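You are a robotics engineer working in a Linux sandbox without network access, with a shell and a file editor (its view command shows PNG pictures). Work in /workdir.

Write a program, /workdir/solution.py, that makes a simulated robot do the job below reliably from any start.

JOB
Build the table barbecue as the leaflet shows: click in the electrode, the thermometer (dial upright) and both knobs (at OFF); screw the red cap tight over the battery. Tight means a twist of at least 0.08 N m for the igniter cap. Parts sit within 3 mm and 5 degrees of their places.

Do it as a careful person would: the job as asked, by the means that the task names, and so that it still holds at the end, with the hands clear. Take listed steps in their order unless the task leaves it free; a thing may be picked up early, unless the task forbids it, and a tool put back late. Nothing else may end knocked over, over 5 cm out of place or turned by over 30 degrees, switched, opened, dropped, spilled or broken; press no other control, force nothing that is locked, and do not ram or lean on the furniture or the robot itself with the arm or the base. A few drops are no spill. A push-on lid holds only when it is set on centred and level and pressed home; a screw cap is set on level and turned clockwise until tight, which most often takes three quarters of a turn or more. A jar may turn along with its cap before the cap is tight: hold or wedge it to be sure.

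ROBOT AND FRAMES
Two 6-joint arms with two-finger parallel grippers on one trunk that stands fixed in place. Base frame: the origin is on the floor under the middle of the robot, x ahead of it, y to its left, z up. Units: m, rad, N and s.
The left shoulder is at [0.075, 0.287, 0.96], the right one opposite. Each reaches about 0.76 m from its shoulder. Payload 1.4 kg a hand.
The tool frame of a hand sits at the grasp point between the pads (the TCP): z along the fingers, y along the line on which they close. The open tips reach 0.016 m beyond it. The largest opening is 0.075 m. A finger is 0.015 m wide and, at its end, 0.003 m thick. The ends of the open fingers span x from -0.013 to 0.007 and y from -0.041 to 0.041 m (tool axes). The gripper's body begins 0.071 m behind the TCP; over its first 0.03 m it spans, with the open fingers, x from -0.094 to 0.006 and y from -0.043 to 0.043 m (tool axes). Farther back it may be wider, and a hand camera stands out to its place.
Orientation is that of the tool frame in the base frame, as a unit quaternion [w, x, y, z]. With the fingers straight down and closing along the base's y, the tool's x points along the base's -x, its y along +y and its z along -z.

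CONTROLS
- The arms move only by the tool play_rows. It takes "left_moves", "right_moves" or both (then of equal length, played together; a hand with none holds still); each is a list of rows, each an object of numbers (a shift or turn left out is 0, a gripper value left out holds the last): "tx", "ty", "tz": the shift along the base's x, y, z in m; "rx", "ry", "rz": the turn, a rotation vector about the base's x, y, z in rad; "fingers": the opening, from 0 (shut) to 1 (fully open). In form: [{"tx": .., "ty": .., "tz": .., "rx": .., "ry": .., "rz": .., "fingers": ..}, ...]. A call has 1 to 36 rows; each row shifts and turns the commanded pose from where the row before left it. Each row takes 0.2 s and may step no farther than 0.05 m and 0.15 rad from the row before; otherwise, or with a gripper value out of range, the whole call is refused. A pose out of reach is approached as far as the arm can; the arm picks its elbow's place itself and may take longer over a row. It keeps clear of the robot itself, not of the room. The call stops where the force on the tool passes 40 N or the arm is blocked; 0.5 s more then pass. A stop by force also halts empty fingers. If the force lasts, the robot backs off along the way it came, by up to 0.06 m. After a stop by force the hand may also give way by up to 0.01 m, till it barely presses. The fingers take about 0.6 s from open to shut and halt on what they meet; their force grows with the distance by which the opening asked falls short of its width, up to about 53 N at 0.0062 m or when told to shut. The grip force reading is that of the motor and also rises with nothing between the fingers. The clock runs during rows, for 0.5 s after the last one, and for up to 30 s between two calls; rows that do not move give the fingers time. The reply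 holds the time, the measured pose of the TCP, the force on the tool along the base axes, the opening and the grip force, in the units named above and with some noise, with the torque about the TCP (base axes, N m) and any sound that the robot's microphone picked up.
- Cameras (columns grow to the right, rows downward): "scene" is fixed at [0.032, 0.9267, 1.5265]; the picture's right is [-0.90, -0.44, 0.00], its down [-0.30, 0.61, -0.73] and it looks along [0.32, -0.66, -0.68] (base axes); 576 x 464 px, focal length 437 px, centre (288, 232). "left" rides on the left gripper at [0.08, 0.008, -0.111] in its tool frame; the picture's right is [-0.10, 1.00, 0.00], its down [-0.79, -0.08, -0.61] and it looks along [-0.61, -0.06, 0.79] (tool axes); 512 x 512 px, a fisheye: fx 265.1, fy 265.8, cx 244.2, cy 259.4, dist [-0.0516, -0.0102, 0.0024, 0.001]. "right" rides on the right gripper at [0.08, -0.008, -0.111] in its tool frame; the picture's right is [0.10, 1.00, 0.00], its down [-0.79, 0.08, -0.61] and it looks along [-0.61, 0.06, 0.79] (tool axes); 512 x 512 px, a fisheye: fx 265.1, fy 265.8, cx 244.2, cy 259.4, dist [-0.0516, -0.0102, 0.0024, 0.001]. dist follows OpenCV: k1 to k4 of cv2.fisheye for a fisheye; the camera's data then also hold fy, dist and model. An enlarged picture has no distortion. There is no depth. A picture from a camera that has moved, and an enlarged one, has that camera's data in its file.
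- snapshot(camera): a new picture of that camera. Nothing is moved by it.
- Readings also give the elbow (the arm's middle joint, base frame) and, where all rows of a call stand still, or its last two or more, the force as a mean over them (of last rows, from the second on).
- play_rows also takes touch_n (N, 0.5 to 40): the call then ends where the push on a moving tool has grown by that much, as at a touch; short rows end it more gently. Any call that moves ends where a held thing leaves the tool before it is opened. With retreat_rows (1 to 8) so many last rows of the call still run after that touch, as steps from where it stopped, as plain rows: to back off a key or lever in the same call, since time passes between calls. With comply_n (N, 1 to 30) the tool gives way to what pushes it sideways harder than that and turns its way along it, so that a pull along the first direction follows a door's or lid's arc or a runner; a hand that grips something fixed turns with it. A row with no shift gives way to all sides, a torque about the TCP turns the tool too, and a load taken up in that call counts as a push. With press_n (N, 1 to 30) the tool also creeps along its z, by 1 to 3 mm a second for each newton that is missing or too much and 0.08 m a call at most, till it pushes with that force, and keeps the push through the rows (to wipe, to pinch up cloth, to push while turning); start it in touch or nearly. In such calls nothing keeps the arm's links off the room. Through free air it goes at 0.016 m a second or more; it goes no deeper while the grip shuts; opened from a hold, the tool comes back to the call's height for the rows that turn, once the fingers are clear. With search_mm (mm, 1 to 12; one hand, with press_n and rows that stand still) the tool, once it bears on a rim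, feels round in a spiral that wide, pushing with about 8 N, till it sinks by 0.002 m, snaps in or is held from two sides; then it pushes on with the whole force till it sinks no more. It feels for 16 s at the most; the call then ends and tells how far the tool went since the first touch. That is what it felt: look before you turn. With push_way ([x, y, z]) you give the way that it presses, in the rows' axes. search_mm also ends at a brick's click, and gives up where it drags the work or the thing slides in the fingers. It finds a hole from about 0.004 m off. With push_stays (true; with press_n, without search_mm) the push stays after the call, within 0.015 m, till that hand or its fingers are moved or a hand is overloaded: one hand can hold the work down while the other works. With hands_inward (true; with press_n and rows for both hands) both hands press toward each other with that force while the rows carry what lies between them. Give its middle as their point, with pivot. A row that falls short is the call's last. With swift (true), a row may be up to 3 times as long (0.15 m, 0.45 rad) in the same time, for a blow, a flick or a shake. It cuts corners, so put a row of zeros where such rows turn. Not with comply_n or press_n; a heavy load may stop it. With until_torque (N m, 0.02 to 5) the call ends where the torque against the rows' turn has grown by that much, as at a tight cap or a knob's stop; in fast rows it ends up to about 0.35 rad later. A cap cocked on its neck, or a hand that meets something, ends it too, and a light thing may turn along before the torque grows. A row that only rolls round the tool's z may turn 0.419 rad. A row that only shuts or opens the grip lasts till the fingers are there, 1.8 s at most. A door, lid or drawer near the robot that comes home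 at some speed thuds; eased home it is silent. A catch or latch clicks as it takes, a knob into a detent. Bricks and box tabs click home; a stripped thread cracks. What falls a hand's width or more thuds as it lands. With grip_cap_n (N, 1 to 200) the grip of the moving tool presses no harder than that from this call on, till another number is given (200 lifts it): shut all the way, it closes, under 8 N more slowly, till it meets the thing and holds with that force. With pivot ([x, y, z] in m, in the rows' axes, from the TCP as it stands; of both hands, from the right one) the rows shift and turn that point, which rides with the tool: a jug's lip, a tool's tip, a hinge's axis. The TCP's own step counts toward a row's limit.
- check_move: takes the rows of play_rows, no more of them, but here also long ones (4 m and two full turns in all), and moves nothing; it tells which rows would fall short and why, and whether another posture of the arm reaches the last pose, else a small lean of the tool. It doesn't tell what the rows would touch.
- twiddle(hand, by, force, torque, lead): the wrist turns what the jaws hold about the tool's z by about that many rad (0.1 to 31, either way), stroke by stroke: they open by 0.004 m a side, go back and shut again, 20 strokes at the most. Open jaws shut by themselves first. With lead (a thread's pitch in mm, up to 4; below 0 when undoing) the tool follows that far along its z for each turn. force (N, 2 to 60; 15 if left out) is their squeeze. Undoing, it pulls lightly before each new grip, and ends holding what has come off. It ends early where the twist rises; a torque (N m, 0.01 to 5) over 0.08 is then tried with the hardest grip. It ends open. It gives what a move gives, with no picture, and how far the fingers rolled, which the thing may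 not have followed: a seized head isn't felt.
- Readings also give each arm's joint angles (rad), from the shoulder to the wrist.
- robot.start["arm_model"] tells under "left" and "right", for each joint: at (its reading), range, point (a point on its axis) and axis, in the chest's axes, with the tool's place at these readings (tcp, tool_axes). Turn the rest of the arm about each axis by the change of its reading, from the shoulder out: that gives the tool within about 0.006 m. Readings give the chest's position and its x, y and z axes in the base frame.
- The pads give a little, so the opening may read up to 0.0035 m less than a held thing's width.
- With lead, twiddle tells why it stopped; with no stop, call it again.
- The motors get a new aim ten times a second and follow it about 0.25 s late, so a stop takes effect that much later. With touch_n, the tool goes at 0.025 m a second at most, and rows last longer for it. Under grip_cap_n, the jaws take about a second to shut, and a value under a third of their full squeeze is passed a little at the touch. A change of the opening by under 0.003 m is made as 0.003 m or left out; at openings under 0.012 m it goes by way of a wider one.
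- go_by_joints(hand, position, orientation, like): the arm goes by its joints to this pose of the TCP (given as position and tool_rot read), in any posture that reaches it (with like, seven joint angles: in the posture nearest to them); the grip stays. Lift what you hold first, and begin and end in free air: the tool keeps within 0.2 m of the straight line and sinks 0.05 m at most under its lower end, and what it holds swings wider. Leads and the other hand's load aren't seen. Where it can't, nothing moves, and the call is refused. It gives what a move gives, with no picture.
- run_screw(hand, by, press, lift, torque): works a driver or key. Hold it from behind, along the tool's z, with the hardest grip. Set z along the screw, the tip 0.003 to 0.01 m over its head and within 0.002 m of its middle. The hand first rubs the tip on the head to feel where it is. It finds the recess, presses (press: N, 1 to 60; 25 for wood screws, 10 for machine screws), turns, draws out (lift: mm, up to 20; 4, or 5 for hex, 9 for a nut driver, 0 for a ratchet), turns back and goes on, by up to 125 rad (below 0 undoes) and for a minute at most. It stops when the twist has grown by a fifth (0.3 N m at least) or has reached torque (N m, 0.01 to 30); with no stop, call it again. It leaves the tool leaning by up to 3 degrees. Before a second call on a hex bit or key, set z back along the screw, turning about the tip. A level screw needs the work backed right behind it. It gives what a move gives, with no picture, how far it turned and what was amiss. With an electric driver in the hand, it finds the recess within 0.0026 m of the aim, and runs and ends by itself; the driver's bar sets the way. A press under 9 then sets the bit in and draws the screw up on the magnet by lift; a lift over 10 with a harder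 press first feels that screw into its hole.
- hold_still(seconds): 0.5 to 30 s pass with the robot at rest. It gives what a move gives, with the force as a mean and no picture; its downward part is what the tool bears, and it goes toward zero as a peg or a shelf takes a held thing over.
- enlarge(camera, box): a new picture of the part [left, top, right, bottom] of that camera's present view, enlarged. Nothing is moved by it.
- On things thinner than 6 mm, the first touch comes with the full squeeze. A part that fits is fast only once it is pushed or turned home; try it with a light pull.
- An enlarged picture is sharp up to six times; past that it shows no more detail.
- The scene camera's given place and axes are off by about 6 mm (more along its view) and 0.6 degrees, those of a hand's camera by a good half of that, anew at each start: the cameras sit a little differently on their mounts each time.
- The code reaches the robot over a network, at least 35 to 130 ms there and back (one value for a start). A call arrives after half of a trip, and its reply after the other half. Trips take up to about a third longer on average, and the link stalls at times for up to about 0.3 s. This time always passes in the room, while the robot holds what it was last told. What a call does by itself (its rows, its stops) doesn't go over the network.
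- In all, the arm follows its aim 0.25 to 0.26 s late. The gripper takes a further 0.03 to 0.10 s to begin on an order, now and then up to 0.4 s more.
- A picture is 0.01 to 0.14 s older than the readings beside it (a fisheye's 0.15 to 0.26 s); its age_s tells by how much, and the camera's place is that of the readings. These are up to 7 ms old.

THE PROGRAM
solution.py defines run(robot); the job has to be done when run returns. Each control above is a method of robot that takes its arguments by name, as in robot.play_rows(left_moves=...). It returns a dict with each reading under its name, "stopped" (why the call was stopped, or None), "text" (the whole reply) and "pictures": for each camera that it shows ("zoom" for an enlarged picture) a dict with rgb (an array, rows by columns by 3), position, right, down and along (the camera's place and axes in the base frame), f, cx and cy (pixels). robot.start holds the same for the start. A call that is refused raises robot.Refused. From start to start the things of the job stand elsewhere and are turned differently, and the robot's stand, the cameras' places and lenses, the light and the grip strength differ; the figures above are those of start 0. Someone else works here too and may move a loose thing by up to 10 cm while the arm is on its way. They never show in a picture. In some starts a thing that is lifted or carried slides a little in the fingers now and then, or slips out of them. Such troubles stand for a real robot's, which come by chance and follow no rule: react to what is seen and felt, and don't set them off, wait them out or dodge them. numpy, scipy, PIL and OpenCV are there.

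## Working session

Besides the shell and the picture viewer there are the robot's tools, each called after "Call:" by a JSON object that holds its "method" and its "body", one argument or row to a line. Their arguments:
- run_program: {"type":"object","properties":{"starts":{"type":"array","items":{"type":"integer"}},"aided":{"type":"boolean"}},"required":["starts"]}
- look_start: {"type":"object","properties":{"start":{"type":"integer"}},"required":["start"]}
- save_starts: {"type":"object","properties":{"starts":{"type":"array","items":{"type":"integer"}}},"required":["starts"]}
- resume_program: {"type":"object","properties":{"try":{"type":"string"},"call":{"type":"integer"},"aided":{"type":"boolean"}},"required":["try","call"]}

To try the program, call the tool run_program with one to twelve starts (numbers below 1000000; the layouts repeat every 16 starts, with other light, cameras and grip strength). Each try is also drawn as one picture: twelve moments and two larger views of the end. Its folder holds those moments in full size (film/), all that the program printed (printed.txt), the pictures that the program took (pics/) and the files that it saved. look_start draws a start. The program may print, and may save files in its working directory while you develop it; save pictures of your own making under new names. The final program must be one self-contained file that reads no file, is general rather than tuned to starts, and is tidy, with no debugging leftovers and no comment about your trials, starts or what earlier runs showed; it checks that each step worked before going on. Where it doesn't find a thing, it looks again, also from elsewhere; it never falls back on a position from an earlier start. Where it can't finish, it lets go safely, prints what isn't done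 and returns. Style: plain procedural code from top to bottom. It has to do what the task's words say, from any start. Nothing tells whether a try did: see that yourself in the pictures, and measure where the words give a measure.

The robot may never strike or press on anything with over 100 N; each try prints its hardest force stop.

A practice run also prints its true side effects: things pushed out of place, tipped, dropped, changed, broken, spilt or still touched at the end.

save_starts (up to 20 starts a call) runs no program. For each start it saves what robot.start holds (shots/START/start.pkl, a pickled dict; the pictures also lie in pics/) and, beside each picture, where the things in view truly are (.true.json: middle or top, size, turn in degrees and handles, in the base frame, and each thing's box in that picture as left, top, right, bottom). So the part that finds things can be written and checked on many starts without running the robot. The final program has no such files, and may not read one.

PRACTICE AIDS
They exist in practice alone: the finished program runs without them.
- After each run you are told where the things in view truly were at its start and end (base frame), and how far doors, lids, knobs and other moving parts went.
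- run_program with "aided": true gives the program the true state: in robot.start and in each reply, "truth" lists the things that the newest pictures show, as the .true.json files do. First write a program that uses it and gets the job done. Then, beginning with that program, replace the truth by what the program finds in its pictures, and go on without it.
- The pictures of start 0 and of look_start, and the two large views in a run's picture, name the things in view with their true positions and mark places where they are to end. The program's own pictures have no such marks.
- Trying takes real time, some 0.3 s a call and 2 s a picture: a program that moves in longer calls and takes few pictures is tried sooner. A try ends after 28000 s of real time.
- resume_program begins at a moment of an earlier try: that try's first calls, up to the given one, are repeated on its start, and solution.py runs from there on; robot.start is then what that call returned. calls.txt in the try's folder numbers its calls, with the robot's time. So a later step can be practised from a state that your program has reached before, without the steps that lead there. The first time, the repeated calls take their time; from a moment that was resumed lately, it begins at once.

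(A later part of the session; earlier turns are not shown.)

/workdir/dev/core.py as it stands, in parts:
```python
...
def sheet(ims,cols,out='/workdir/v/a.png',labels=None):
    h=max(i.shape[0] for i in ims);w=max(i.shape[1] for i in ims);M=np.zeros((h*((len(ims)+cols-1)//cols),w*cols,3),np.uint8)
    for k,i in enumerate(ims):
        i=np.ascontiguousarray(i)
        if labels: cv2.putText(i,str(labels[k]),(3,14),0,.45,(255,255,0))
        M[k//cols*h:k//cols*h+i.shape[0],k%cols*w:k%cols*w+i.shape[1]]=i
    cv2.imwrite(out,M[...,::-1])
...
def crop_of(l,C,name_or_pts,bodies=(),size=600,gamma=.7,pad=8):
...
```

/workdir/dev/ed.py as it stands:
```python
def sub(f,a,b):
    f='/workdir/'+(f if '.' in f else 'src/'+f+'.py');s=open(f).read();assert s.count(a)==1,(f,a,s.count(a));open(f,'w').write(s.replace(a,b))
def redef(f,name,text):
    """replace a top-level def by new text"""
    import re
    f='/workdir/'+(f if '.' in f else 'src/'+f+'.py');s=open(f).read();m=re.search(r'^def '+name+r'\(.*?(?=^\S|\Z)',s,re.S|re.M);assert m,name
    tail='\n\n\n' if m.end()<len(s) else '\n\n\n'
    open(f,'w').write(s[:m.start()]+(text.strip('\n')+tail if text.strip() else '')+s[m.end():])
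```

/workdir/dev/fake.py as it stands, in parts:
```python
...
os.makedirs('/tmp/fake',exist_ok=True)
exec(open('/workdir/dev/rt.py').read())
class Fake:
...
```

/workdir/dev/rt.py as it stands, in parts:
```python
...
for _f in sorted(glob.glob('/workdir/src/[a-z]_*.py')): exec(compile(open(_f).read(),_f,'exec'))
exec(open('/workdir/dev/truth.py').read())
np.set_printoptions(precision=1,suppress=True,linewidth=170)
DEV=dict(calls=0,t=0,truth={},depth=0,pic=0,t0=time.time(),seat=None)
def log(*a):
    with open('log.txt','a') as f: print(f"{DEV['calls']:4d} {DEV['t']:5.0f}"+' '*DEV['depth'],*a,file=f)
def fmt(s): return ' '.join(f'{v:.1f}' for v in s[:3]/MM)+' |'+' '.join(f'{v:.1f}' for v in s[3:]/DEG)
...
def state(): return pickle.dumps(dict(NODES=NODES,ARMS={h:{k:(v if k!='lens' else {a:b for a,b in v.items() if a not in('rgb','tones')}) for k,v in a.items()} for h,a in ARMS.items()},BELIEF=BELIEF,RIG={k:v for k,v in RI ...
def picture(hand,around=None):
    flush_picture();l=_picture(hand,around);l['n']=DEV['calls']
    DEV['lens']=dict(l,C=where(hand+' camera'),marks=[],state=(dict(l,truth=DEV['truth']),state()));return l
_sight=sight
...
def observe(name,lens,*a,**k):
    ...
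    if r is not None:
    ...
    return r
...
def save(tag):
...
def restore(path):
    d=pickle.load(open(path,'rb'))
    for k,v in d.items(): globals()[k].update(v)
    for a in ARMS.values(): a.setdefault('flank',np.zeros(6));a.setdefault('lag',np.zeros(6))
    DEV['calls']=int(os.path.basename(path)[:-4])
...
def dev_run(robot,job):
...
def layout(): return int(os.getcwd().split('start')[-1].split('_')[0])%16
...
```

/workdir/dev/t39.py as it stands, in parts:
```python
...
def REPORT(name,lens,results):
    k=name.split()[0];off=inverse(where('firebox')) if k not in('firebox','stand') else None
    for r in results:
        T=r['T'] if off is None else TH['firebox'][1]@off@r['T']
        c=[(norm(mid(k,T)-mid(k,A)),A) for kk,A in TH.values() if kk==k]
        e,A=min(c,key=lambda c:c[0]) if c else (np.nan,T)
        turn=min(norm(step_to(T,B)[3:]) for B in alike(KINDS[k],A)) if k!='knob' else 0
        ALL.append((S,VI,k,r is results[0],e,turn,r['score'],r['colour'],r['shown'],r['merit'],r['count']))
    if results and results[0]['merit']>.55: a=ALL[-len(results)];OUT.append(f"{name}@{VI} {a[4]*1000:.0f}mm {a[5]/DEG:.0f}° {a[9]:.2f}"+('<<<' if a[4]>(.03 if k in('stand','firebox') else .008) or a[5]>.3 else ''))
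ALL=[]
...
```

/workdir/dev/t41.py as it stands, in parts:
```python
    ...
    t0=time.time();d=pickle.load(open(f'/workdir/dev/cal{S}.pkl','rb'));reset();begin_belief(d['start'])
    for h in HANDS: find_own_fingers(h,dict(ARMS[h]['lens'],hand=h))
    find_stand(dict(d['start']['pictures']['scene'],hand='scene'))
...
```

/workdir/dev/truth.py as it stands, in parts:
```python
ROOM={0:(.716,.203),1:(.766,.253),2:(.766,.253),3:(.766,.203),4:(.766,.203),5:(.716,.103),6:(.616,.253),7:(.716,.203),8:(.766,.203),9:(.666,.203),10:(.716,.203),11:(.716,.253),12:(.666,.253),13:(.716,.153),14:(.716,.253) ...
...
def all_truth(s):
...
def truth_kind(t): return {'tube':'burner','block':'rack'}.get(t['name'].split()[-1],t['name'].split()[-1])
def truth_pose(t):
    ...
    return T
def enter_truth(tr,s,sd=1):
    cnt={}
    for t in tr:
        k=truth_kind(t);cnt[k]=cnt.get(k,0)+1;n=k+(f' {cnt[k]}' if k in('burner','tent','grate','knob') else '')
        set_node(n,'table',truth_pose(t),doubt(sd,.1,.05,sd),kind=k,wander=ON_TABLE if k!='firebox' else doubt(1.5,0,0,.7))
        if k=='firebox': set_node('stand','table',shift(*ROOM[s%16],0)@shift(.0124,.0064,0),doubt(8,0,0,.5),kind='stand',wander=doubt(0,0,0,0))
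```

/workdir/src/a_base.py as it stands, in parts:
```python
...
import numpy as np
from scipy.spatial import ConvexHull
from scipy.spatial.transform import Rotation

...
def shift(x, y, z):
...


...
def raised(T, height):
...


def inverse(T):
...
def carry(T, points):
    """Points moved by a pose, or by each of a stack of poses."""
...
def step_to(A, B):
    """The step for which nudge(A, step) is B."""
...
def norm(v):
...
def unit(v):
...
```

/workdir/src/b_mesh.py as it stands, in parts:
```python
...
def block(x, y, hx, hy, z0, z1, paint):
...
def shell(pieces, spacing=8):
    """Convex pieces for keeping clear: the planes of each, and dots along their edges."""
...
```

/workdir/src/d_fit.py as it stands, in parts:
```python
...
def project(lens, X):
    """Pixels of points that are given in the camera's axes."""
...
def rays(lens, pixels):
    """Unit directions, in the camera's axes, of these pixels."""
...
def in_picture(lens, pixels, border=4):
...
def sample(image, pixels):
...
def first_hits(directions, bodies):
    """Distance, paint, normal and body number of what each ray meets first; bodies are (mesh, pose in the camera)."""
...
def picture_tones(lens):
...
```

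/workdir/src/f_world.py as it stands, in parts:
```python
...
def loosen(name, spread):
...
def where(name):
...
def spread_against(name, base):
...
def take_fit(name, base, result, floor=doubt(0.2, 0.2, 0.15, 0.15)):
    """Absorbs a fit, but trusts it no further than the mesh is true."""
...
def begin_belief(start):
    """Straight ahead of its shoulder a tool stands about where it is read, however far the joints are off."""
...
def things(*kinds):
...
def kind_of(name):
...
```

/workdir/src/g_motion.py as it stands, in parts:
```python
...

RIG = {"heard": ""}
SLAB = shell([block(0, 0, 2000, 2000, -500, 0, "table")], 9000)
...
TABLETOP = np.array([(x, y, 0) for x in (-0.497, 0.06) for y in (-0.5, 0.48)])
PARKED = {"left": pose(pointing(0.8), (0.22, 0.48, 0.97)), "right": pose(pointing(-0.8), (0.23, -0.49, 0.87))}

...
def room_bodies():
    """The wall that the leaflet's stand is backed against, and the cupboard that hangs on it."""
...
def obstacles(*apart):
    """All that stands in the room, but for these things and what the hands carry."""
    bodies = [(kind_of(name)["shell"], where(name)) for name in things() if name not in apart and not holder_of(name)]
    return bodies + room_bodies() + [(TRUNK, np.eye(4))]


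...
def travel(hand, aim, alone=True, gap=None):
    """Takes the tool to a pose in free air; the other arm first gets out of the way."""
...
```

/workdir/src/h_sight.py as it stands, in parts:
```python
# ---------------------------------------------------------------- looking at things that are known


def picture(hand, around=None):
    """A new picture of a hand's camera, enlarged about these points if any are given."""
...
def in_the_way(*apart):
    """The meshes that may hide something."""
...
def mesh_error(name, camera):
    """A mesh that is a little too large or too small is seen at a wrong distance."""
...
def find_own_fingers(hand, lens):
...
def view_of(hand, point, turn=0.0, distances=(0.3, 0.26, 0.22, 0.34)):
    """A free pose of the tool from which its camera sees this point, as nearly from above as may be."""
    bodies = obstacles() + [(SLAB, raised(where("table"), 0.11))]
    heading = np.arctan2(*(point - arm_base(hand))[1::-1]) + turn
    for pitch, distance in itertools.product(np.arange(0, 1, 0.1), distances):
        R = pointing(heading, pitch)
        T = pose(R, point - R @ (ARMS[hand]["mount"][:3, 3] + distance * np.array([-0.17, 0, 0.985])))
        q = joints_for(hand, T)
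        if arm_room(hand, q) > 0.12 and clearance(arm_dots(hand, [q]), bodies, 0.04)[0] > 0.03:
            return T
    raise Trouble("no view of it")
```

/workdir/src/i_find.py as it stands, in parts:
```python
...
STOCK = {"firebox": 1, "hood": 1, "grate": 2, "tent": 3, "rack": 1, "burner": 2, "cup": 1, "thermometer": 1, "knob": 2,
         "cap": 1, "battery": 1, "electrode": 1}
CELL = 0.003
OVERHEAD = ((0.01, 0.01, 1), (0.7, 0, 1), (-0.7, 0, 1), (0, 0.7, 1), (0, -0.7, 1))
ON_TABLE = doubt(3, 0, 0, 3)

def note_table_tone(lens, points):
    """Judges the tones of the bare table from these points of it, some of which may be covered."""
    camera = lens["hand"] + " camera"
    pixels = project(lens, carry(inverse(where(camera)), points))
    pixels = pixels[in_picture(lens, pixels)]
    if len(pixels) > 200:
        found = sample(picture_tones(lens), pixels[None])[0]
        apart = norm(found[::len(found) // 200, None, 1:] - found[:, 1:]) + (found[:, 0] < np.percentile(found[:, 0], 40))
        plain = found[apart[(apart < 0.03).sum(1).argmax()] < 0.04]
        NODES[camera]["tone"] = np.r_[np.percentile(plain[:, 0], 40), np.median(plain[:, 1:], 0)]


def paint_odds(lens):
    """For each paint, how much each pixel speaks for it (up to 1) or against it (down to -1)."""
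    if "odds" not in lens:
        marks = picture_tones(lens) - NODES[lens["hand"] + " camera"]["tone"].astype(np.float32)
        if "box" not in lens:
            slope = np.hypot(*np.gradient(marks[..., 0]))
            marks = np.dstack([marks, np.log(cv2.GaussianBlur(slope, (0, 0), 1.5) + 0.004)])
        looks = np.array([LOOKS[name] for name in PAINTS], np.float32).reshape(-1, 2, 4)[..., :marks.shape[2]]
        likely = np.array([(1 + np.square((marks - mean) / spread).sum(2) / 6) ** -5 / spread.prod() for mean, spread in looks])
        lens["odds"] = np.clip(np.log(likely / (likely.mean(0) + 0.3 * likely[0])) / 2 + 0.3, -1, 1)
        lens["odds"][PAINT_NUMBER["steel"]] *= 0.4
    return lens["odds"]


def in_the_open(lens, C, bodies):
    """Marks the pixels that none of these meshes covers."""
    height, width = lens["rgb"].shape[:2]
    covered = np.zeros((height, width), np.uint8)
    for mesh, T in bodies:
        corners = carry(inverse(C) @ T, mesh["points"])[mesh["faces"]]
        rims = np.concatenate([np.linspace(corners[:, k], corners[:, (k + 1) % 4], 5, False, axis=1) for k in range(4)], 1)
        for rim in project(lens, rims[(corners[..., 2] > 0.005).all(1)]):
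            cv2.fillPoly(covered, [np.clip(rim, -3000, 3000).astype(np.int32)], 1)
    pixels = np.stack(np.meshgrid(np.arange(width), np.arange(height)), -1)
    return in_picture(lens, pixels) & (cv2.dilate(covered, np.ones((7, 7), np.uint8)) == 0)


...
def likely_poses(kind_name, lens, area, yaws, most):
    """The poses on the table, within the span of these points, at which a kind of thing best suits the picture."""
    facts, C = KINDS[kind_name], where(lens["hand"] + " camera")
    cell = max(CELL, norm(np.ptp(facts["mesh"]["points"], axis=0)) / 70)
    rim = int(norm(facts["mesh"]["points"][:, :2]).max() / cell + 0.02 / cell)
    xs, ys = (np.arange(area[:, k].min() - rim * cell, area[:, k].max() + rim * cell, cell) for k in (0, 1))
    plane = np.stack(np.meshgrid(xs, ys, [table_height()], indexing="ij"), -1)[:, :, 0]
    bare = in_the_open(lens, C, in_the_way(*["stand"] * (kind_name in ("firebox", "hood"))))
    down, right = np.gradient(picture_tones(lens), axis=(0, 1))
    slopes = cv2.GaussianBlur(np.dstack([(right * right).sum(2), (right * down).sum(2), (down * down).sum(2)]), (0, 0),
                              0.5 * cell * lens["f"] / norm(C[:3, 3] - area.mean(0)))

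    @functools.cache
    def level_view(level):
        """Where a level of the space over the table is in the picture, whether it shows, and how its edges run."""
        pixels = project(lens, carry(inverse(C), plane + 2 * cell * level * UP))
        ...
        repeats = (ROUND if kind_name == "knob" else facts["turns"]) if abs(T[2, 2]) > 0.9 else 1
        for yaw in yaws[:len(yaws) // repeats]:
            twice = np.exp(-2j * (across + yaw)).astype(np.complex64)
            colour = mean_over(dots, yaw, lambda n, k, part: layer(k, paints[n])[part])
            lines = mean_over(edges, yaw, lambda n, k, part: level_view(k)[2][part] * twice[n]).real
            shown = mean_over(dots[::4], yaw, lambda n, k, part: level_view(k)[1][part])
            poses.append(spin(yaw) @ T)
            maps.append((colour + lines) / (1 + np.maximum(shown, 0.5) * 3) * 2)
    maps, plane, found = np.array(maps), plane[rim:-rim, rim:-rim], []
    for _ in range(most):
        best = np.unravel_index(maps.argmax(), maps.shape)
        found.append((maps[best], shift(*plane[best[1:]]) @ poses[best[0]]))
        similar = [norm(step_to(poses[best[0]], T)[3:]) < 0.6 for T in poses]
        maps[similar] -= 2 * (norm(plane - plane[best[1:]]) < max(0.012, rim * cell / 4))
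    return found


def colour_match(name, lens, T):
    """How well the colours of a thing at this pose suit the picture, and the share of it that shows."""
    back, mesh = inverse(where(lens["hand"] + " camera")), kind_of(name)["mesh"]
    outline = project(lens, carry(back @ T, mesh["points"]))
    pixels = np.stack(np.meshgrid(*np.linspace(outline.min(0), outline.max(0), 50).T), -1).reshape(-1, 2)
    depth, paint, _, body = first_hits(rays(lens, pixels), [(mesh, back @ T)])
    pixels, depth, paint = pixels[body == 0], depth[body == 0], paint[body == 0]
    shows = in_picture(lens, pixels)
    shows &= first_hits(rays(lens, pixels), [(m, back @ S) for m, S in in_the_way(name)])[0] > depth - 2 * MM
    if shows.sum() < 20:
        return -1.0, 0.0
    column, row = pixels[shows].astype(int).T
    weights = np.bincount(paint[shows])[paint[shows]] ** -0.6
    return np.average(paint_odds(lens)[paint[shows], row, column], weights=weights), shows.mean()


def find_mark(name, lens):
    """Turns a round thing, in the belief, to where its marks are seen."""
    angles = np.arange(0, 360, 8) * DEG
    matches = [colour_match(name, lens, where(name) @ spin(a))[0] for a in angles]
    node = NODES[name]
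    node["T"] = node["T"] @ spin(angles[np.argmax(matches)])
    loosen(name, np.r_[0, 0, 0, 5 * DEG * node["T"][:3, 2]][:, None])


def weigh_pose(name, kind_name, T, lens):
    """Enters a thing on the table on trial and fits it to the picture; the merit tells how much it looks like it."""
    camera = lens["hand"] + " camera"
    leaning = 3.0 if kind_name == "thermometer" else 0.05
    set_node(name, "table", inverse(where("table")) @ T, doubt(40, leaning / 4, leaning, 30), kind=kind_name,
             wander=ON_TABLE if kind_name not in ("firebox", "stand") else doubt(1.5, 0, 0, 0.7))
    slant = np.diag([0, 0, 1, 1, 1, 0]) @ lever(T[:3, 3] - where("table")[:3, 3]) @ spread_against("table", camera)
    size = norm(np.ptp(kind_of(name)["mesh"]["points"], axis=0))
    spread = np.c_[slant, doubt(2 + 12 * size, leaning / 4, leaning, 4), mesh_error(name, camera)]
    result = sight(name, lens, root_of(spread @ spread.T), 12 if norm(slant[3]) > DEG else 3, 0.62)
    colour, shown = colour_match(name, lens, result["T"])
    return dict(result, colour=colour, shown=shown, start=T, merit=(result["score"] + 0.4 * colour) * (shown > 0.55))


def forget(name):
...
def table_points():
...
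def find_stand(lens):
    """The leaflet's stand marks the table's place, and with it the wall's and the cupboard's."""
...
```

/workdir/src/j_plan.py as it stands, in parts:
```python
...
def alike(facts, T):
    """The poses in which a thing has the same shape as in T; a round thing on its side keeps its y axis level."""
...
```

```bash
cd /workdir && python - <<'E'
exec(open('/workdir/dev/ed.py').read())
redef('i_find','note_table_tone','''
def note_table_tone(lens, points):
    """Judges the tones of the bare table from these points of it, some of which may lie under things not yet found."""
    camera = lens["hand"] + " camera"
    pixels = project(lens, carry(inverse(where(camera)), points))
    pixels = pixels[sample(in_the_open(lens).astype(np.uint8), pixels[None])[0] * in_picture(lens, pixels) > 0]
    if len(pixels) > 150:
        found = sample(picture_tones(lens), pixels[None, ::1 + len(pixels) // 500])[0]
        odds = likelihoods(found[None] - found[:, None], ("table", "grey", "green"))
        plain = found[norm(found[:, 1:] - found[np.log(odds.sum(0) + 10).sum(1).argmax(), 1:]) < 0.04]
        NODES[camera]["tone"] = np.r_[np.percentile(plain[:, 0], 65), np.median(plain[:, 1:], 0)]


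def likelihoods(marks, paints):
    looks = np.array([LOOKS[name] for name in paints], np.float32).reshape(-1, 2, 4)[..., :marks.shape[-1]]
    return np.array([(1 + np.square((marks - mean) / spread).sum(-1) / 6) ** -5 / spread.prod() for mean, spread in looks])
''')
sub('i_find','''        looks = np.array([LOOKS[name] for name in PAINTS], np.float32).reshape(-1, 2, 4)[..., :marks.shape[2]]
        likely = np.array([(1 + np.square((marks - mean) / spread).sum(2) / 6) ** -5 / spread.prod() for mean, spread in looks])
''','''        likely = likelihoods(marks, PAINTS)
''')
sub('i_find','''def in_the_open(lens, C, bodies):
    """Marks the pixels that none of these meshes covers."""
    height, width = lens["rgb"].shape[:2]
    covered = np.zeros((height, width), np.uint8)
    for mesh, T in bodies:
        corners = carry(inverse(C) @ T,''','''def in_the_open(lens, *apart):
    """Marks the pixels that no known thing covers."""
    height, width = lens["rgb"].shape[:2]
    covered = np.zeros((height, width), np.uint8)
    for mesh, T in in_the_way(*apart):
        corners = carry(inverse(where(lens["hand"] + " camera")) @ T,''')
sub('i_find','in_the_open(lens, C, in_the_way(*["stand"] * (kind_name in ("firebox", "hood"))))','in_the_open(lens, "stand" if kind_name in ("firebox", "hood") else None)')
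E
python dev/t41.py 16 17 18 19 20 21 > /tmp/o1 & python dev/t41.py 22 24 25 28 29 30 >/tmp/o2; wait; cat /tmp/o1 /tmp/o2 | awk '{print $1,$2,$3,$4,$5,$6,$7,$8,$9,$(NF-3),$(NF-2),$(NF-1),$NF}'
python - <<'E'
exec(open('/workdir/dev/ed.py').read())
sub('dev/t39.py',"    for r in results:\n","    for r in list(results):\n")
sub('dev/t39.py',"    if results and results[0]['merit']>.55:","""    bad=results and k not in('stand','firebox') and not (ALL[-len(results)][4]<.009 and (ALL[-len(results)][5]<.4 or k in('electrode','thermometer')) or k=='rack' and results[0]['merit']>.85)
    if bad and GATE: results[0]['merit']=0
    if results and results[0]['merit']>.55:""")
sub('dev/t39.py',"ALL=[]\n","ALL=[];GATE=1\n")
sub('dev/t39.py',"    for h in HANDS: find_own","""    for t in all_truth(S):
        k=truth_kind(t)
        if k in KINDS and not any(k==a for a,b in TH.values()): TH[k]=(k,raised(truth_pose(t),.74))
    for h in HANDS: find_own""")
E
time (python dev/t39.py 16 17 18 19 20 21 >/tmp/o1 & python dev/t39.py 22 24 25 28 29 30 >/tmp/o2; wait); cat /tmp/o1 /tmp/o2 | sed 's/[a-z]*\( [0-9]\)\?@\([-0-9]*\) [0-9na]*mm [0-9]*° [0-9.]*; //g' | cut -c1-200
```

```text
16 [6/6>2/0 0.62 0.67 1.0] [7/175>2/180 0.54 0.34 0.9] 5.05 -0.1 -0.1 ]
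17 [5/1>1/0 0.64 0.73 1.0] [5/179>1/180 0.54 0.43 0.9] [ 5.35 -0.12 0.04]
18 [6/1>2/0 0.66 0.76 1.0] [6/179>1/180 0.56 0.36 1.0] [ 5.18 -0.14 -0.03]
19 [10/1>2/0 0.69 0.73 1.0] [10/179>2/180 0.60 0.48 1.0] 5.11 -0.1 -0.2 ]
20 [5/1>2/0 0.62 0.71 0.9] [5/179>2/180 0.57 0.43 0.9] [ 5.13 -0.11 -0.05]
21 [6/3>2/0 0.61 0.71 1.0] [6/177>1/180 0.50 0.48 0.9] [ 5.38 -0.23 0.15]
22 [4/2>2/0 0.58 0.72 1.0] [4/179>3/180 0.53 0.36 0.9] [ 5.03 -0.1 -0.02]
24 [8/0>1/0 0.65 0.75 1.0] [12/180>1/180 0.56 0.44 1.0] [ 5.17 -0.09 -0.11]
25 [12/3>2/1 0.56 0.72 0.9] [9/177>7/180 0.44 0.40 0.9] [ 5.08 -0.16 0.01]
28 [12/4>2/1 0.58 0.68 0.9] [13/174>2/180 0.50 0.29 0.9] [ 5.39 0.02 -0.16]
29 [3/2>2/0 0.65 0.74 1.0] [3/179>2/180 0.54 0.38 1.0] [ 5.16 -0.12 0.02]
30 [11/5>2/1 0.60 0.63 1.0] [68/6>64/1 0.39 0.23 0.9] 5.22 -0.08 0. ]
16 40s cap@8 5mm 3° 1.13 MISSING ['thermometer']
17 43s burner 1@0 8mm 1° 0.89<<<; tent 3@6 8mm 0° 1.05<<<; cap@8 4mm 2° 1.26 MISSING []
18 46s stand@-1 31mm 1° 0.91<<<; electrode@1 9mm 9° 0.89<<<; rack@8 10mm 90° 1.00<<<; cap@8 4mm 1° 1.38 MISSING ['battery']
19 40s hood@0 9mm 0° 1.07<<<; tent 1@0 8mm 0° 1.12<<<; tent 2@0 9mm 0° 1.06<<<; battery@0 8mm 5° 0.95<<<; thermometer@8 8mm 3° 0.70<<<; knob 2@8 3mm 0° 0.79 MISSING ['rack']
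20 49s cap@8 3mm 5° 1.26 MISSING ['grate', 'thermometer']
21 46s knob 1@0 8mm 0° 0.98<<<; knob 2@0 8mm 0° 0.77<<<; battery@8 7mm 6° 0.97 MISSING ['thermometer']
22 49s hood@0 8mm 0° 1.03<<<; grate 2@2 8mm 0° 0.75 MISSING ['rack', 'burner', 'thermometer', 'knob', 'cap']
24 37s tent 2@1 9mm 1° 1.12<<<; thermometer@8 8mm 3° 0.77<<<; cap@8 3mm 2° 1.35 MISSING []
25 44s hood@0 8mm 0° 1.00<<<; tent 3@1 8mm 0° 1.15<<<; knob 2@4 8mm 0° 1.02<<<; battery@8 2mm 3° 0.93 MISSING ['thermometer']
28 52s cup@0 9mm 3° 0.72<<<; thermometer@8 9mm 5° 0.66<<< MISSING ['grate', 'knob', 'battery']
29 44s battery@0 8mm 4° 0.95<<<; cap@9 7mm 4° 1.25 MISSING ['grate', 'thermometer']
30 41s burner 1@1 9mm 0° 0.84<<<; cap@8 3mm 2° 1.34 MISSING ['thermometer', 'battery']
real	4m28.625s
user	8m46.938s
sys	0m1.432s
```

```bash
cd /workdir && cat > dev/t42.py <<'E'
import pickle,numpy as np,glob
np.set_printoptions(precision=2,linewidth=220)
A=[a for f in glob.glob('/tmp/A*.pkl') for a in pickle.load(open(f,'rb'))]
for k in 'hood grate tent rack burner cup thermometer knob cap battery electrode'.split():
    R=[a for a in A if a[2]==k and a[3] and a[9]>0]
    T=sorted([a for a in R if a[4]<.016 and (a[5]<.4 or k in('electrode','thermometer'))],key=lambda a:a[9]);F=sorted([a for a in R if a not in T and a[4]==a[4]],key=lambda a:-a[9])
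    print(k,len(T),len(F),'\n  T',*[f'{a[6]:.2f}/{a[7]:.2f}' for a in T[:9]],'..',*[f'{a[6]:.2f}/{a[7]:.2f}' for a in T[len(T)//2:][:1]],'\n  F',*[f'{a[6]:.2f}/{a[7]:.2f}({a[0]}@{a[1]} {a[4]*1000:.0f})' for a in F[:7]])
E
python dev/t42.py
```

```text
hood 18 0 
  T 0.58/0.79 0.63/0.83 0.67/0.77 0.66/0.79 0.64/0.85 0.68/0.80 0.70/0.83 0.71/0.84 0.71/0.83 .. 0.73/0.79 
  F
grate 26 13 
  T 0.60/0.38 0.50/0.88 0.51/0.86 0.51/0.90 0.50/0.96 0.52/0.92 0.53/0.93 0.53/0.96 0.60/0.84 .. 0.60/0.95 
  F 0.62/0.76(22@0 57) 0.48/0.33(16@0 75) 0.35/0.57(20@8 284) 0.44/0.14(28@6 49) 0.38/0.22(29@5 48) 0.31/0.22(29@8 389) 0.32/0.11(28@9 423)
tent 47 22 
  T 0.83/-0.08 0.50/0.91 0.50/0.93 0.61/0.65 0.67/0.60 0.64/0.79 0.58/0.94 0.73/0.58 0.68/0.77 .. 0.70/0.95 
  F 0.55/0.90(17@4 17) 0.32/0.82(18@5 413) 0.28/0.80(22@0 718) 0.28/0.66(30@5 398) 0.37/0.41(16@0 74) 0.39/0.36(28@0 647) 0.34/0.33(18@6 34)
rack 0 5 
  T .. 
  F 0.77/0.57(18@8 10) 0.43/0.02(18@0 29) 0.36/-0.04(18@6 28) 0.39/-0.27(18@5 350) 0.37/-0.24(18@7 344)
burner 32 66 
  T 0.39/0.37 0.46/0.54 0.51/0.62 0.59/0.50 0.52/0.73 0.52/0.74 0.55/0.66 0.53/0.74 0.55/0.71 .. 0.63/0.67 
  F 0.65/0.75(29@6 17) 0.53/0.78(20@1 22) 0.49/0.77(18@2 670) 0.63/0.37(22@4 561) 0.47/0.69(22@5 504) 0.38/0.71(17@2 754) 0.34/0.80(22@3 1031)
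cup 14 8 
  T 0.71/0.03 0.74/-0.00 0.72/0.11 0.75/0.08 0.81/-0.05 0.76/0.09 0.69/0.28 0.79/0.03 0.76/0.16 .. 0.79/0.03 
  F 0.67/0.20(24@0 279) 0.67/0.15(30@0 278) 0.69/-0.06(17@0 368) 0.63/0.05(20@0 25) 0.51/0.22(18@0 722) 0.57/-0.02(19@0 441) 0.53/-0.09(17@3 408)
thermometer 8 102 
  T 0.69/-0.25 0.56/0.23 0.88/-0.51 0.62/0.20 0.71/-0.00 0.66/0.26 0.67/0.30 0.71/0.33 .. 0.71/-0.00 
  F 0.89/0.21(18@4 279) 0.81/0.34(30@4 407) 0.73/0.36(25@4 357) 0.78/0.19(24@4 461) 0.69/0.40(30@6 477) 0.72/0.31(19@3 889) 0.70/0.35(19@6 381)
knob 28 50 
  T 0.30/-0.25 0.62/0.34 0.63/0.35 0.58/0.48 0.57/0.51 0.66/0.33 0.67/0.29 0.64/0.41 0.60/0.50 .. 0.64/0.46 
  F 0.55/0.93(30@0 619) 0.62/0.75(16@0 672) 0.54/0.87(24@0 523) 0.45/0.94(22@0 485) 0.55/0.66(18@0 599) 0.47/0.82(28@0 566) 0.46/0.76(17@0 458)
cap 20 6 
  T 0.66/0.82 0.66/0.90 0.68/0.97 0.71/0.91 0.72/0.91 0.70/1.00 0.74/0.94 0.74/0.98 0.77/0.96 .. 0.81/0.99 
  F 0.80/0.98(29@6 16) 0.76/0.97(19@0 20) 0.75/0.96(29@1 21) 0.73/0.94(24@1 21) 0.54/0.07(29@0 19) 0.37/-0.71(20@0 91)
battery 12 52 
  T 0.63/0.48 0.67/0.48 0.73/0.34 0.67/0.52 0.65/0.59 0.81/0.29 0.69/0.63 0.73/0.56 0.73/0.57 .. 0.69/0.63 
  F 0.66/0.76(16@0 33) 0.66/0.72(28@8 36) 0.66/0.59(28@0 20) 0.49/0.40(16@4 19) 0.52/0.14(22@0 18) 0.42/0.27(17@0 715) 0.36/0.24(21@1 54)
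electrode 12 12 
  T 0.57/0.28 0.58/0.48 0.64/0.49 0.66/0.44 0.63/0.54 0.66/0.52 0.68/0.50 0.67/0.55 0.67/0.58 .. 0.68/0.50 
  F 0.70/0.65(28@0 690) 0.67/0.68(20@0 652) 0.66/0.59(22@0 384) 0.57/0.63(18@0 126) 0.64/0.39(17@0 93) 0.69/0.26(24@0 635) 0.52/0.55(19@0 130)
```

```bash
cd /workdir && python - <<'E'
exec(open('/workdir/dev/ed.py').read())
sub('dev/t39.py',"ALL[-len(results)][4]<.009","ALL[-len(results)][4]<.023")
sub('dev/t39.py',"a[4]>(.03 if k in('stand','firebox') else .008)","a[4]>(.03 if k in('stand','firebox') else .012)")
sub('dev/t39.py',"    if bad and GATE:","""    if results and results[0]['merit']>.55 and k not in('stand','firebox'):
        r=results[0];b=KINDS[k]['shell'];pts=carry(r['T'],np.stack(np.meshgrid(*zip(b['low'],b['high'])),-1).reshape(-1,3))
        CROPS.append((bool(bad),k,f"{S}@{VI} {r['score']:.2f} {r['colour']:.2f}",crop_of(lens,where(lens['hand']+' camera'),pts,[(KINDS[k]['mesh'],r['T'])],140,1,14),r['merit']))
    if bad and GATE:""")
sub('dev/t39.py',"ALL=[];GATE=1","ALL=[];GATE=1;CROPS=[]")
open('/workdir/dev/t39.py','a').write("pickle.dump(CROPS,open(f'/tmp/C{sys.argv[1]}.pkl','wb'))\n")
sub('dev/t42.py','a[4]<.016','a[4]<.023')
E
cat > dev/t43.py <<'E'
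exec(open('/workdir/dev/core.py').read())
C=[c for f in glob.glob('/tmp/C*.pkl') for c in pickle.load(open(f,'rb'))];o=[]
for k in STOCK: o+=sorted([c for c in C if c[0] and c[1]==k],key=lambda c:-c[4])[:16 if k=='thermometer' else 8]
sheet([c[3] for c in o],10,labels=[c[2] for c in o]);print([(k,sum(c[1]==k for c in o)) for k in STOCK])
E
time (python dev/t39.py 16 17 18 19 20 21 >/tmp/o1 & python dev/t39.py 22 24 25 28 29 30 >/tmp/o2; wait); cat /tmp/o1 /tmp/o2 | sed 's/[a-z]*\( [0-9]\)\?@\([-0-9]*\) [0-9na]*mm [0-9]*° [0-9.]*[; ]//g;s/  */ /g' | cut -c1-200; rm -f v/a.png; python dev/t43.py
```

```text
16 38s MISSING ['thermometer']
17 46s tent 2@0 17mm 1° 0.93<<<; burner 2@8 14mm 0° 0.99<<<; MISSING []
18 39s stand@-1 31mm 1° 0.91<<<; tent 2@0 15mm 0° 0.86<<<; cap@1 17mm 0° 1.13<<<; battery@1 16mm 7° 0.90<<<; rack@8 11mm 90° 1.00<<< MISSING []
19 34s burner 1@0 13mm 1° 0.93<<<; cap@0 20mm 4° 1.16<<<; MISSING ['rack']
20 30s thermometer@0 21mm 5° 0.68<<<; burner 2@1 22mm 1° 0.84<<<; MISSING []
21 39s tent 2@0 14mm 1° 0.86<<<; cap@0 13mm 4° 1.08<<<; thermometer@4 11mm 99° 0.73<<<; MISSING []
22 47s MISSING ['rack', 'burner', 'thermometer', 'knob', 'cap']
24 35s burner 2@1 14mm 2° 0.87<<<; cap@1 17mm 2° 1.13<<<; MISSING []
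25 37s cap@0 15mm 7° 1.08<<<; thermometer@1 17mm 6° 0.62<<<; MISSING []
28 35s battery@0 18mm 4° 0.91<<<; electrode@0 11mm 152° 0.61<<<; burner 2@1 15mm 1° 0.81<<<; grate 2@2 12mm 0° 0.86<<<; MISSING ['thermometer']
29 29s burner 2@0 12mm 5° 0.68<<<; cup@0 14mm 1° 0.80<<<; cap@0 18mm 4° 0.57<<<; electrode@0 7mm 176° 0.87<<<; thermometer@8 11mm 128° 0.72<<< MISSING []
30 38s tent 1@0 14mm 0° 1.10<<<; cap@1 15mm 2° 1.10<<<; MISSING ['thermometer', 'battery']
[('firebox', 0), ('hood', 0), ('grate', 2), ('tent', 2), ('rack', 8), ('burner', 8), ('cup', 2), ('thermometer', 16), ('knob', 8), ('cap', 0), ('battery', 1), ('electrode', 8)]
real	3m45.839s
user	7m22.460s
sys	0m1.836s
```

View /workdir/v/a.png

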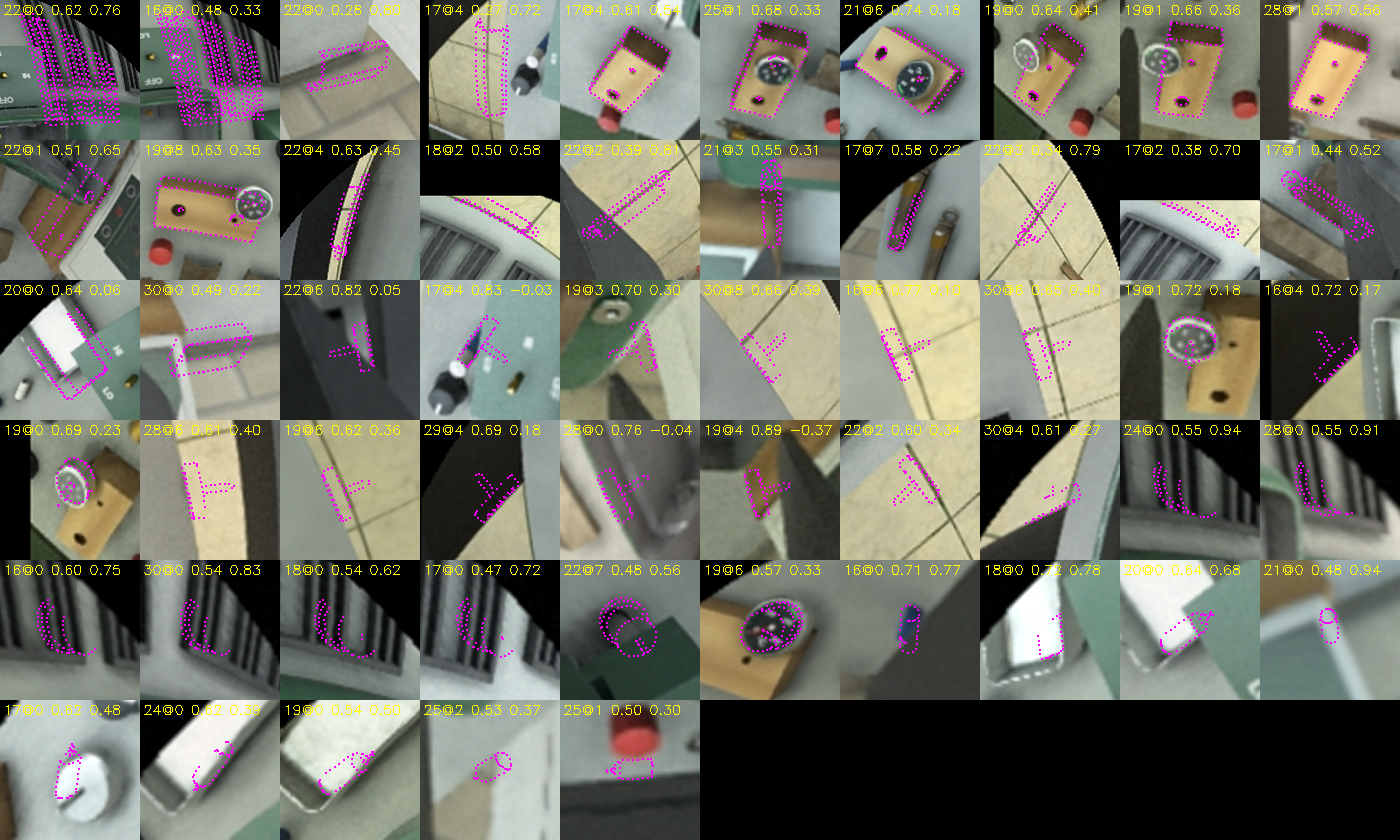

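```bash
cd /workdir && python - <<'E'
exec(open('/workdir/dev/ed.py').read())
sub('i_find','''        best = np.unravel_index(maps.argmax(), maps.shape)
        found.append((maps[best], shift(*plane[best[1:]]) @ poses[best[0]]))
        similar = [norm(step_to(poses[best[0]], T)[3:]) < 0.6 for T in poses]
        maps[similar] -= 2 * (norm(plane - plane[best[1:]]) < max(0.012, rim * cell / 4))
    return found
''','''        top = maps.max()
        near = norm(plane - plane[np.unravel_index(maps.argmax(), maps.shape)[1:]]) < max(0.025, size / 3)
        local, group = maps[:, near], []
        while len(group) < 5 and local.max() > max(0.4 * top, 0.15):
            k, place = np.unravel_index(local.argmax(), local.shape)
            group.append(shift(*plane[near][place]) @ poses[k])
            local[[norm(step_to(poses[k], T)[3:]) < 0.6 for T in poses]] = -1
        found += [group] * bool(group)
        maps[:, near] = -1
    return found
''')
sub('i_find','''    cell = max(CELL, norm(np.ptp(facts["mesh"]["points"], axis=0)) / 70)
''','''    size = norm(np.ptp(facts["mesh"]["points"], axis=0))
    cell = max(CELL, size / 70)
''')
sub('i_find','''    """The poses on the table, within the span of these points, at which a kind of thing best suits the picture."""''','''    """For the places within the span of these points that look most like a kind of thing, its likeliest poses."""''')
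sub('i_find','''    maps, plane, found = np.array(maps), plane[rim:-rim, rim:-rim], []
''','''    maps, plane, found = np.array(maps), plane[rim:-rim, rim:-rim], []
    maps[:, cKDTree(area).query(plane)[0] > 0.015] = -1
''')
sub('a_base','from scipy.spatial import ConvexHull\n','from scipy.spatial import ConvexHull, cKDTree\n')
redef('i_find','colour_match','''
def colour_match(name, lens, T):
    """How well a thing at this pose suits the picture's colours, how bare the table is about it, and what share shows."""
    back, mesh = inverse(where(lens["hand"] + " camera")), kind_of(name)["mesh"]
    outline = project(lens, carry(back @ T, mesh["points"]))
    margin = 0.009 * lens["f"] / norm((back @ T)[:3, 3])
    pixels = np.stack(np.meshgrid(*np.linspace(outline.min(0) - margin, outline.max(0) + margin, 60).T), -1).reshape(-1, 2)
    directions = rays(lens, pixels)
    depth, paint, _, body = first_hits(directions, [(mesh, back @ T)])
    shows = in_picture(lens, pixels)
    shows &= first_hits(directions, [(m, back @ S) for m, S in in_the_way(name)])[0] > depth - 2 * MM
    own = shows & (body == 0)
    if own.sum() < 20:
        return -1.0, -1.0, 0.0
    away = cKDTree(pixels[body == 0]).query(pixels)[0]
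    ring = shows & (away > 0.4 * margin) & (away < margin)
    column, row = pixels[shows].astype(int).T
    odds = np.zeros(len(pixels))
    odds[shows] = paint_odds(lens)[paint[shows], row, column]
    return (np.average(odds[own], weights=np.bincount(paint[own])[paint[own]] ** -0.6), odds[ring].sum() / (ring.sum() + 10),
            own.sum() / (body == 0).sum())
''')
sub('i_find','''    colour, shown = colour_match(name, lens, result["T"])
    return dict(result, colour=colour, shown=shown, start=T, merit=(result["score"] + 0.4 * colour) * (shown > 0.55))''',
'''    colour, bare, shown = colour_match(name, lens, result["T"])
    merit = (result["score"] + 0.4 * colour + 0.3 * min(bare, 0)) * (shown > (0.6 if size > 0.25 else 0.8))
    return dict(result, colour=colour, bare=bare, shown=shown, start=T, merit=merit)''')
redef('i_find','find_in','''
def find_one(name, kind_name, lens, places):
    """Enters a thing at the first of these places where it bears a closer look."""
    camera = lens["hand"] + " camera"
    for guesses in places:
        results = [weigh_pose(name, kind_name, T, lens) for T in guesses]
        best, view = max(results, key=lambda result: result["merit"]), lens
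        REPORT(name, lens, best)
        if best["merit"] > 0.5 and kind_name not in ("stand", "firebox", "hood"):
            view = picture(lens["hand"], carry(best["T"], kind_of(name)["mesh"]["points"]))
            best = max((weigh_pose(name, kind_name, T, view) for T in guesses), key=lambda result: result["merit"])
            REPORT(name, view, best)
        if best["merit"] > MERITS.get(kind_name, 0.65):
            take_fit(name, camera, weigh_pose(name, kind_name, best["start"], view), mesh_error(name, camera))
            if kind_name == "knob":
                find_mark(name, view)
            return True
        forget(name)
    return False


def find_in(lens, kind_name, area, yaws=np.arange(0, 360, 10) * DEG):
    """Enters the things of one kind that are missing and show in this picture."""
    for name in names_of(kind_name):
        if name not in things() and not find_one(name, kind_name, lens, likely_poses(kind_name, lens, area, yaws, 3)):
            return


def names_of(kind_name):
    count = STOCK.get(kind_name, 1)
    return [kind_name] if count == 1 else [f"{kind_name} {k + 1}" for k in range(count)]


def missing():
    return [name for kind_name in STOCK for name in names_of(kind_name) if name not in things()]
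''')
sub('i_find','''    loosen(name, np.r_[0, 0, 0, 5 * DEG * node["T"][:3, 2]][:, None])
''','''    loosen(name, np.r_[0, 0, 0, 5 * DEG * node["T"][:3, 2]][:, None])
    observe(name, lens)
''')
sub('i_find','CELL = 0.003\n','''MERITS = {"stand": 0.35, "firebox": 0.7, "hood": 0.75, "rack": 0.6}
VIEWS = [("left", -0.26, 0, 0), ("left", -0.24, -0.03, -0.9), ("left", -0.38, -0.12, -0.4), ("left", -0.38, 0.28, 0),
         ("left", -0.19, 0.3, 0), ("right", -0.26, -0.05, 0.3), ("right", -0.38, -0.22, 0), ("right", -0.19, -0.27, 0),
         ("right", -0.38, -0.4, 0), ("right", -0.14, -0.4, 0)]
CELL = 0.003
''')
redef('i_find','scan','''
def scan(hand):
    """Takes a wide picture, checks it against what is known, and searches its middle for what is missing."""
    lens, camera = picture(hand), hand + " camera"
    for kind_name in list(STOCK) + ["stand"]:
        for name in things(kind_name):
            observe(name, lens, tries=16 if norm(spread_against(name, camera)[3]) > DEG else 3)
    find_own_fingers(hand, lens)
    note_table_tone(lens, table_points())
    for kind_name in STOCK:
        points = table_points()
        points = points[unit(points - where(camera)[:3, 3]) @ where(hand)[:3, :3] @ GAZE > 0.72]
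        if len(points) and "tone" in NODES[camera] and (kind_name == "firebox" or things("firebox")):
            find_in(lens, kind_name, points)


def survey(rounds):
    """Looks over the table from a set of places, turned anew in each round, till nothing is missing."""
    for extra in rounds:
        for hand, x, y, turn in VIEWS:
            if extra and not set(missing()) - {"rack"}:
                return
            try:
                travel(hand, view_of(hand, carry(where("stand"), np.array([x - extra / 20, y, 0.03])), turn + extra))
            except Trouble:
                continue
            scan(hand)
''')
sub('h_sight','distance * np.array([-0.17, 0, 0.985])','distance * GAZE')
sub('h_sight','that are known\n','that are known\n\nGAZE = np.array([-0.17, 0, 0.985])\n')
sub('g_motion','RIG = {"heard": ""}','RIG = {"heard": "", "surveyed": False}')
sub('g_motion','PARKED = {','UNSEEN = shell([block(-218, -10, 279, 490, 0, 120, "table")], 9000)\nPARKED = {')
sub('g_motion','    return bodies + room_bodies() + [(TRUNK, np.eye(4))]','    return bodies + room_bodies() + [(TRUNK, np.eye(4))] + [(UNSEEN, where("stand"))] * (not RIG["surveyed"])')
sub('dev/truth.py',"def enter_truth(tr,s,sd=1):\n","def enter_truth(tr,s,sd=1):\n    RIG['surveyed']=True\n")
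sub('dev/rt.py',"    for k,v in d.items(): globals()[k].update(v)\n","    RIG['surveyed']=True\n    for k,v in d.items(): globals()[k].update(v)\n")
sub('dev/rt.py',"DEV['lens']=dict(l,C=where(hand+' camera'),marks=[],state=(dict(l,truth=DEV['truth']),state()));return l","DEV['lens']=dict(l,C=where(hand+' camera'),marks=[],state=(dict(l,truth=DEV['truth']),state()));return l")
open('/workdir/dev/rt.py','a').write('''
def mid_of(k,T): return carry(T,(KINDS[k]['shell']['low']+KINDS[k]['shell']['high'])/2)
def truth_error(k,T):
    TT=[(truth_kind(t),raised(truth_pose(t),.74)) for t in list(DEV['truth'])+all_truth(layout())]
    if things('firebox') and k!='firebox': T=next(A for a,A in TT if a=='firebox')@inverse(where('firebox'))@T
    c=[A for a,A in TT if a==k]
    if not c: return np.nan,np.nan
    A=min(c,key=lambda A:norm(mid_of(k,A)-mid_of(k,T)));lie=abs(A[2,2])<.9
    return norm(mid_of(k,A)-mid_of(k,T))/MM,(np.arccos(np.clip(A[:3,2]@T[:3,2],-1,1)) if KINDS[k]['turns']==ROUND else min(norm(step_to(T,B)[3:]) for B in alike(KINDS[k],A)))/DEG
def REPORT(name,lens,r):
    k=name.split()[0];e,a=truth_error(k,r['T'])
    log('cand',name,lens.get('n'),'Z' if 'box' in lens else 'W',f"m {r['merit']:.2f} s {r['score']:.2f} c {r['colour']:.2f} b {r['bare']:.2f} v {r['shown']:.2f} err {e:.0f} {a:.0f}")
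    DEV.setdefault('cands',[]).append(dict(name=name,n=lens.get('n'),zoom='box' in lens,e=e,a=a,**{k:r[k] for k in('merit','score','colour','bare','shown','T','start')}))
def real_start(robot):
    begin_belief(robot.start)
    for h in HANDS: log('fingers',h,find_own_fingers(h,dict(ARMS[h]['lens'],hand=h)))
    find_stand(dict(robot.start['pictures']['scene'],hand='scene'));survey((0,.5,-.5));RIG['surveyed']=True
    log('FOUND',*['%s %.0f/%.0f;'%((n,)+truth_error(NODES[n]['kind'],where(n))) for n in things() if n!='stand'],'stand',(where('stand')[:2,3]-ROOM[layout()]-np.array([.0124,.0064]))/MM,'MISSING',missing())
    for h in HANDS: log(h,ARMS[h]['errors'][:9]/DEG,fmt(step_to(ARMS[h]['mount'],NODES[h+' camera']['T'])))
    pickle.dump(DEV.get('cands'),open('cands.pkl','wb'));save('survey')
''')
E
cat > solution.py <<'E'
exec(open('/workdir/dev/rt.py').read())
def job(robot):
    DEV['quiet']=True;real_start(robot)
def run(robot): dev_run(robot,job)
E
```

```text
(no output)
```

Call:
{"method": "run_program", "body": {
  "starts": [17,22],
  "aided": true
}}

```text
start 17: the program ran to its end; ended at 124 s after 71 calls; force stops 0; side effects: none; picture: runs/037_start17/film.png
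truly, at the start (base frame, m): barbecue firebox middle [0.518, 0.252, 0.799], turned -90.0 degrees; foil grease cup middle [0.35, 0.306, 0.751], turned -2.0 degrees; burner tube middle [0.662, -0.166, 0.751], turned -89.0 degrees; burner tube middle [0.608, -0.218, 0.751], turned -92.0 degrees; flame tent middle [0.605, 0.061, 0.751], turned -90.0 degrees; flame tent middle [0.59, -0.013, 0.751], turned -90.0 degrees; flame tent middle [0.681, -0.086, 0.751], turned -98.0 degrees; half grate middle [0.389, 0.636, 0.747], turned 86.0 degrees; half grate middle [0.402, 0.477, 0.747], turned -93.0 degrees; igniter battery middle [0.361, 0.118, 0.765], turned 11.0 degrees; barbecue hood middle [0.67, 0.606, 0.793], turned -165.0 degrees; spark electrode middle [0.49, 0.082, 0.746], turned 27.0 degrees; burner knob middle [0.4, 0.067, 0.752], turned -44.0 degrees; burner knob middle [0.334, 0.051, 0.752], turned 163.0 degrees; igniter cap middle [0.38, -0.214, 0.752], turned 77.0 degrees; hood thermometer middle [0.439, 0.018, 0.758], turned -106.0 degrees
truly, at the end (base frame, m): barbecue firebox middle [0.518, 0.252, 0.799], turned -90.0 degrees; foil grease cup middle [0.35, 0.306, 0.751], turned -2.0 degrees; burner tube middle [0.662, -0.166, 0.751], turned -89.0 degrees; burner tube middle [0.608, -0.218, 0.751], turned -92.0 degrees; flame tent middle [0.605, 0.061, 0.751], turned -90.0 degrees; flame tent middle [0.59, -0.013, 0.751], turned -90.0 degrees; flame tent middle [0.681, -0.086, 0.751], turned -98.0 degrees; half grate middle [0.389, 0.636, 0.747], turned 86.0 degrees; half grate middle [0.402, 0.477, 0.747], turned -93.0 degrees; igniter battery middle [0.361, 0.118, 0.765], turned 11.0 degrees; barbecue hood middle [0.67, 0.606, 0.793], turned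 -165.0 degrees; spark electrode middle [0.49, 0.082, 0.746], turned 27.0 degrees; burner knob middle [0.4, 0.067, 0.752], turned -44.0 degrees; burner knob middle [0.334, 0.051, 0.752], turned 163.0 degrees; igniter cap middle [0.38, -0.214, 0.752], turned 77.0 degrees; hood thermometer middle [0.439, 0.018, 0.758], turned -106.0 degrees

start 22: the program ran to its end; ended at 281 s after 115 calls; force stops 0; side effects: none; picture: runs/037_start22/film.png
truly, at the start (base frame, m): barbecue firebox middle [0.408, 0.254, 0.799], turned -93.0 degrees; foil grease cup middle [0.275, 0.046, 0.751], turned -91.0 degrees; burner tube middle [0.502, -0.158, 0.751], turned -83.0 degrees; burner tube middle [0.477, -0.216, 0.751], turned 89.0 degrees; flame tent middle [0.424, 0.065, 0.751], turned -93.0 degrees; flame tent middle [0.49, -0.011, 0.751], turned -89.0 degrees; flame tent middle [0.419, -0.092, 0.751], turned -84.0 degrees; half grate middle [0.258, 0.632, 0.747], turned -90.0 degrees; half grate middle [0.253, 0.483, 0.747], turned -90.0 degrees; igniter battery middle [0.244, -0.126, 0.765], turned 52.0 degrees; barbecue hood middle [0.445, 0.563, 0.793], turned -90.0 degrees; spark electrode middle [0.298, -0.041, 0.755], turned -88.0 degrees; burner knob middle [0.229, -0.045, 0.752], turned -112.0 degrees; burner knob middle [0.192, -0.163, 0.752], turned -11.0 degrees; igniter cap middle [0.186, -0.22, 0.752], turned 52.0 degrees; hood thermometer middle [0.304, -0.204, 0.752], turned -159.0 degrees
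truly, at the end (base frame, m): barbecue firebox middle [0.408, 0.254, 0.799], turned -93.0 degrees; foil grease cup middle [0.275, 0.046, 0.751], turned -91.0 degrees; burner tube middle [0.502, -0.158, 0.751], turned -83.0 degrees; burner tube middle [0.477, -0.216, 0.751], turned 89.0 degrees; flame tent middle [0.424, 0.065, 0.751], turned -93.0 degrees; flame tent middle [0.49, -0.011, 0.751], turned -89.0 degrees; flame tent middle [0.419, -0.092, 0.751], turned -84.0 degrees; half grate middle [0.258, 0.632, 0.747], turned -90.0 degrees; half grate middle [0.253, 0.483, 0.747], turned -90.0 degrees; igniter battery middle [0.244, -0.126, 0.765], turned 52.0 degrees; barbecue hood middle [0.445, 0.563, 0.793], turned -90.0 degrees; spark electrode middle [0.298, -0.041, 0.755], turned -88.0 degrees; burner knob middle [0.229, -0.045, 0.752], turned -112.0 degrees; burner knob middle [0.192, -0.163, 0.752], turned -11.0 degrees; igniter cap middle [0.186, -0.22, 0.752], turned 52.0 degrees; hood thermometer middle [0.304, -0.204, 0.752], turned -159.0 degrees
```

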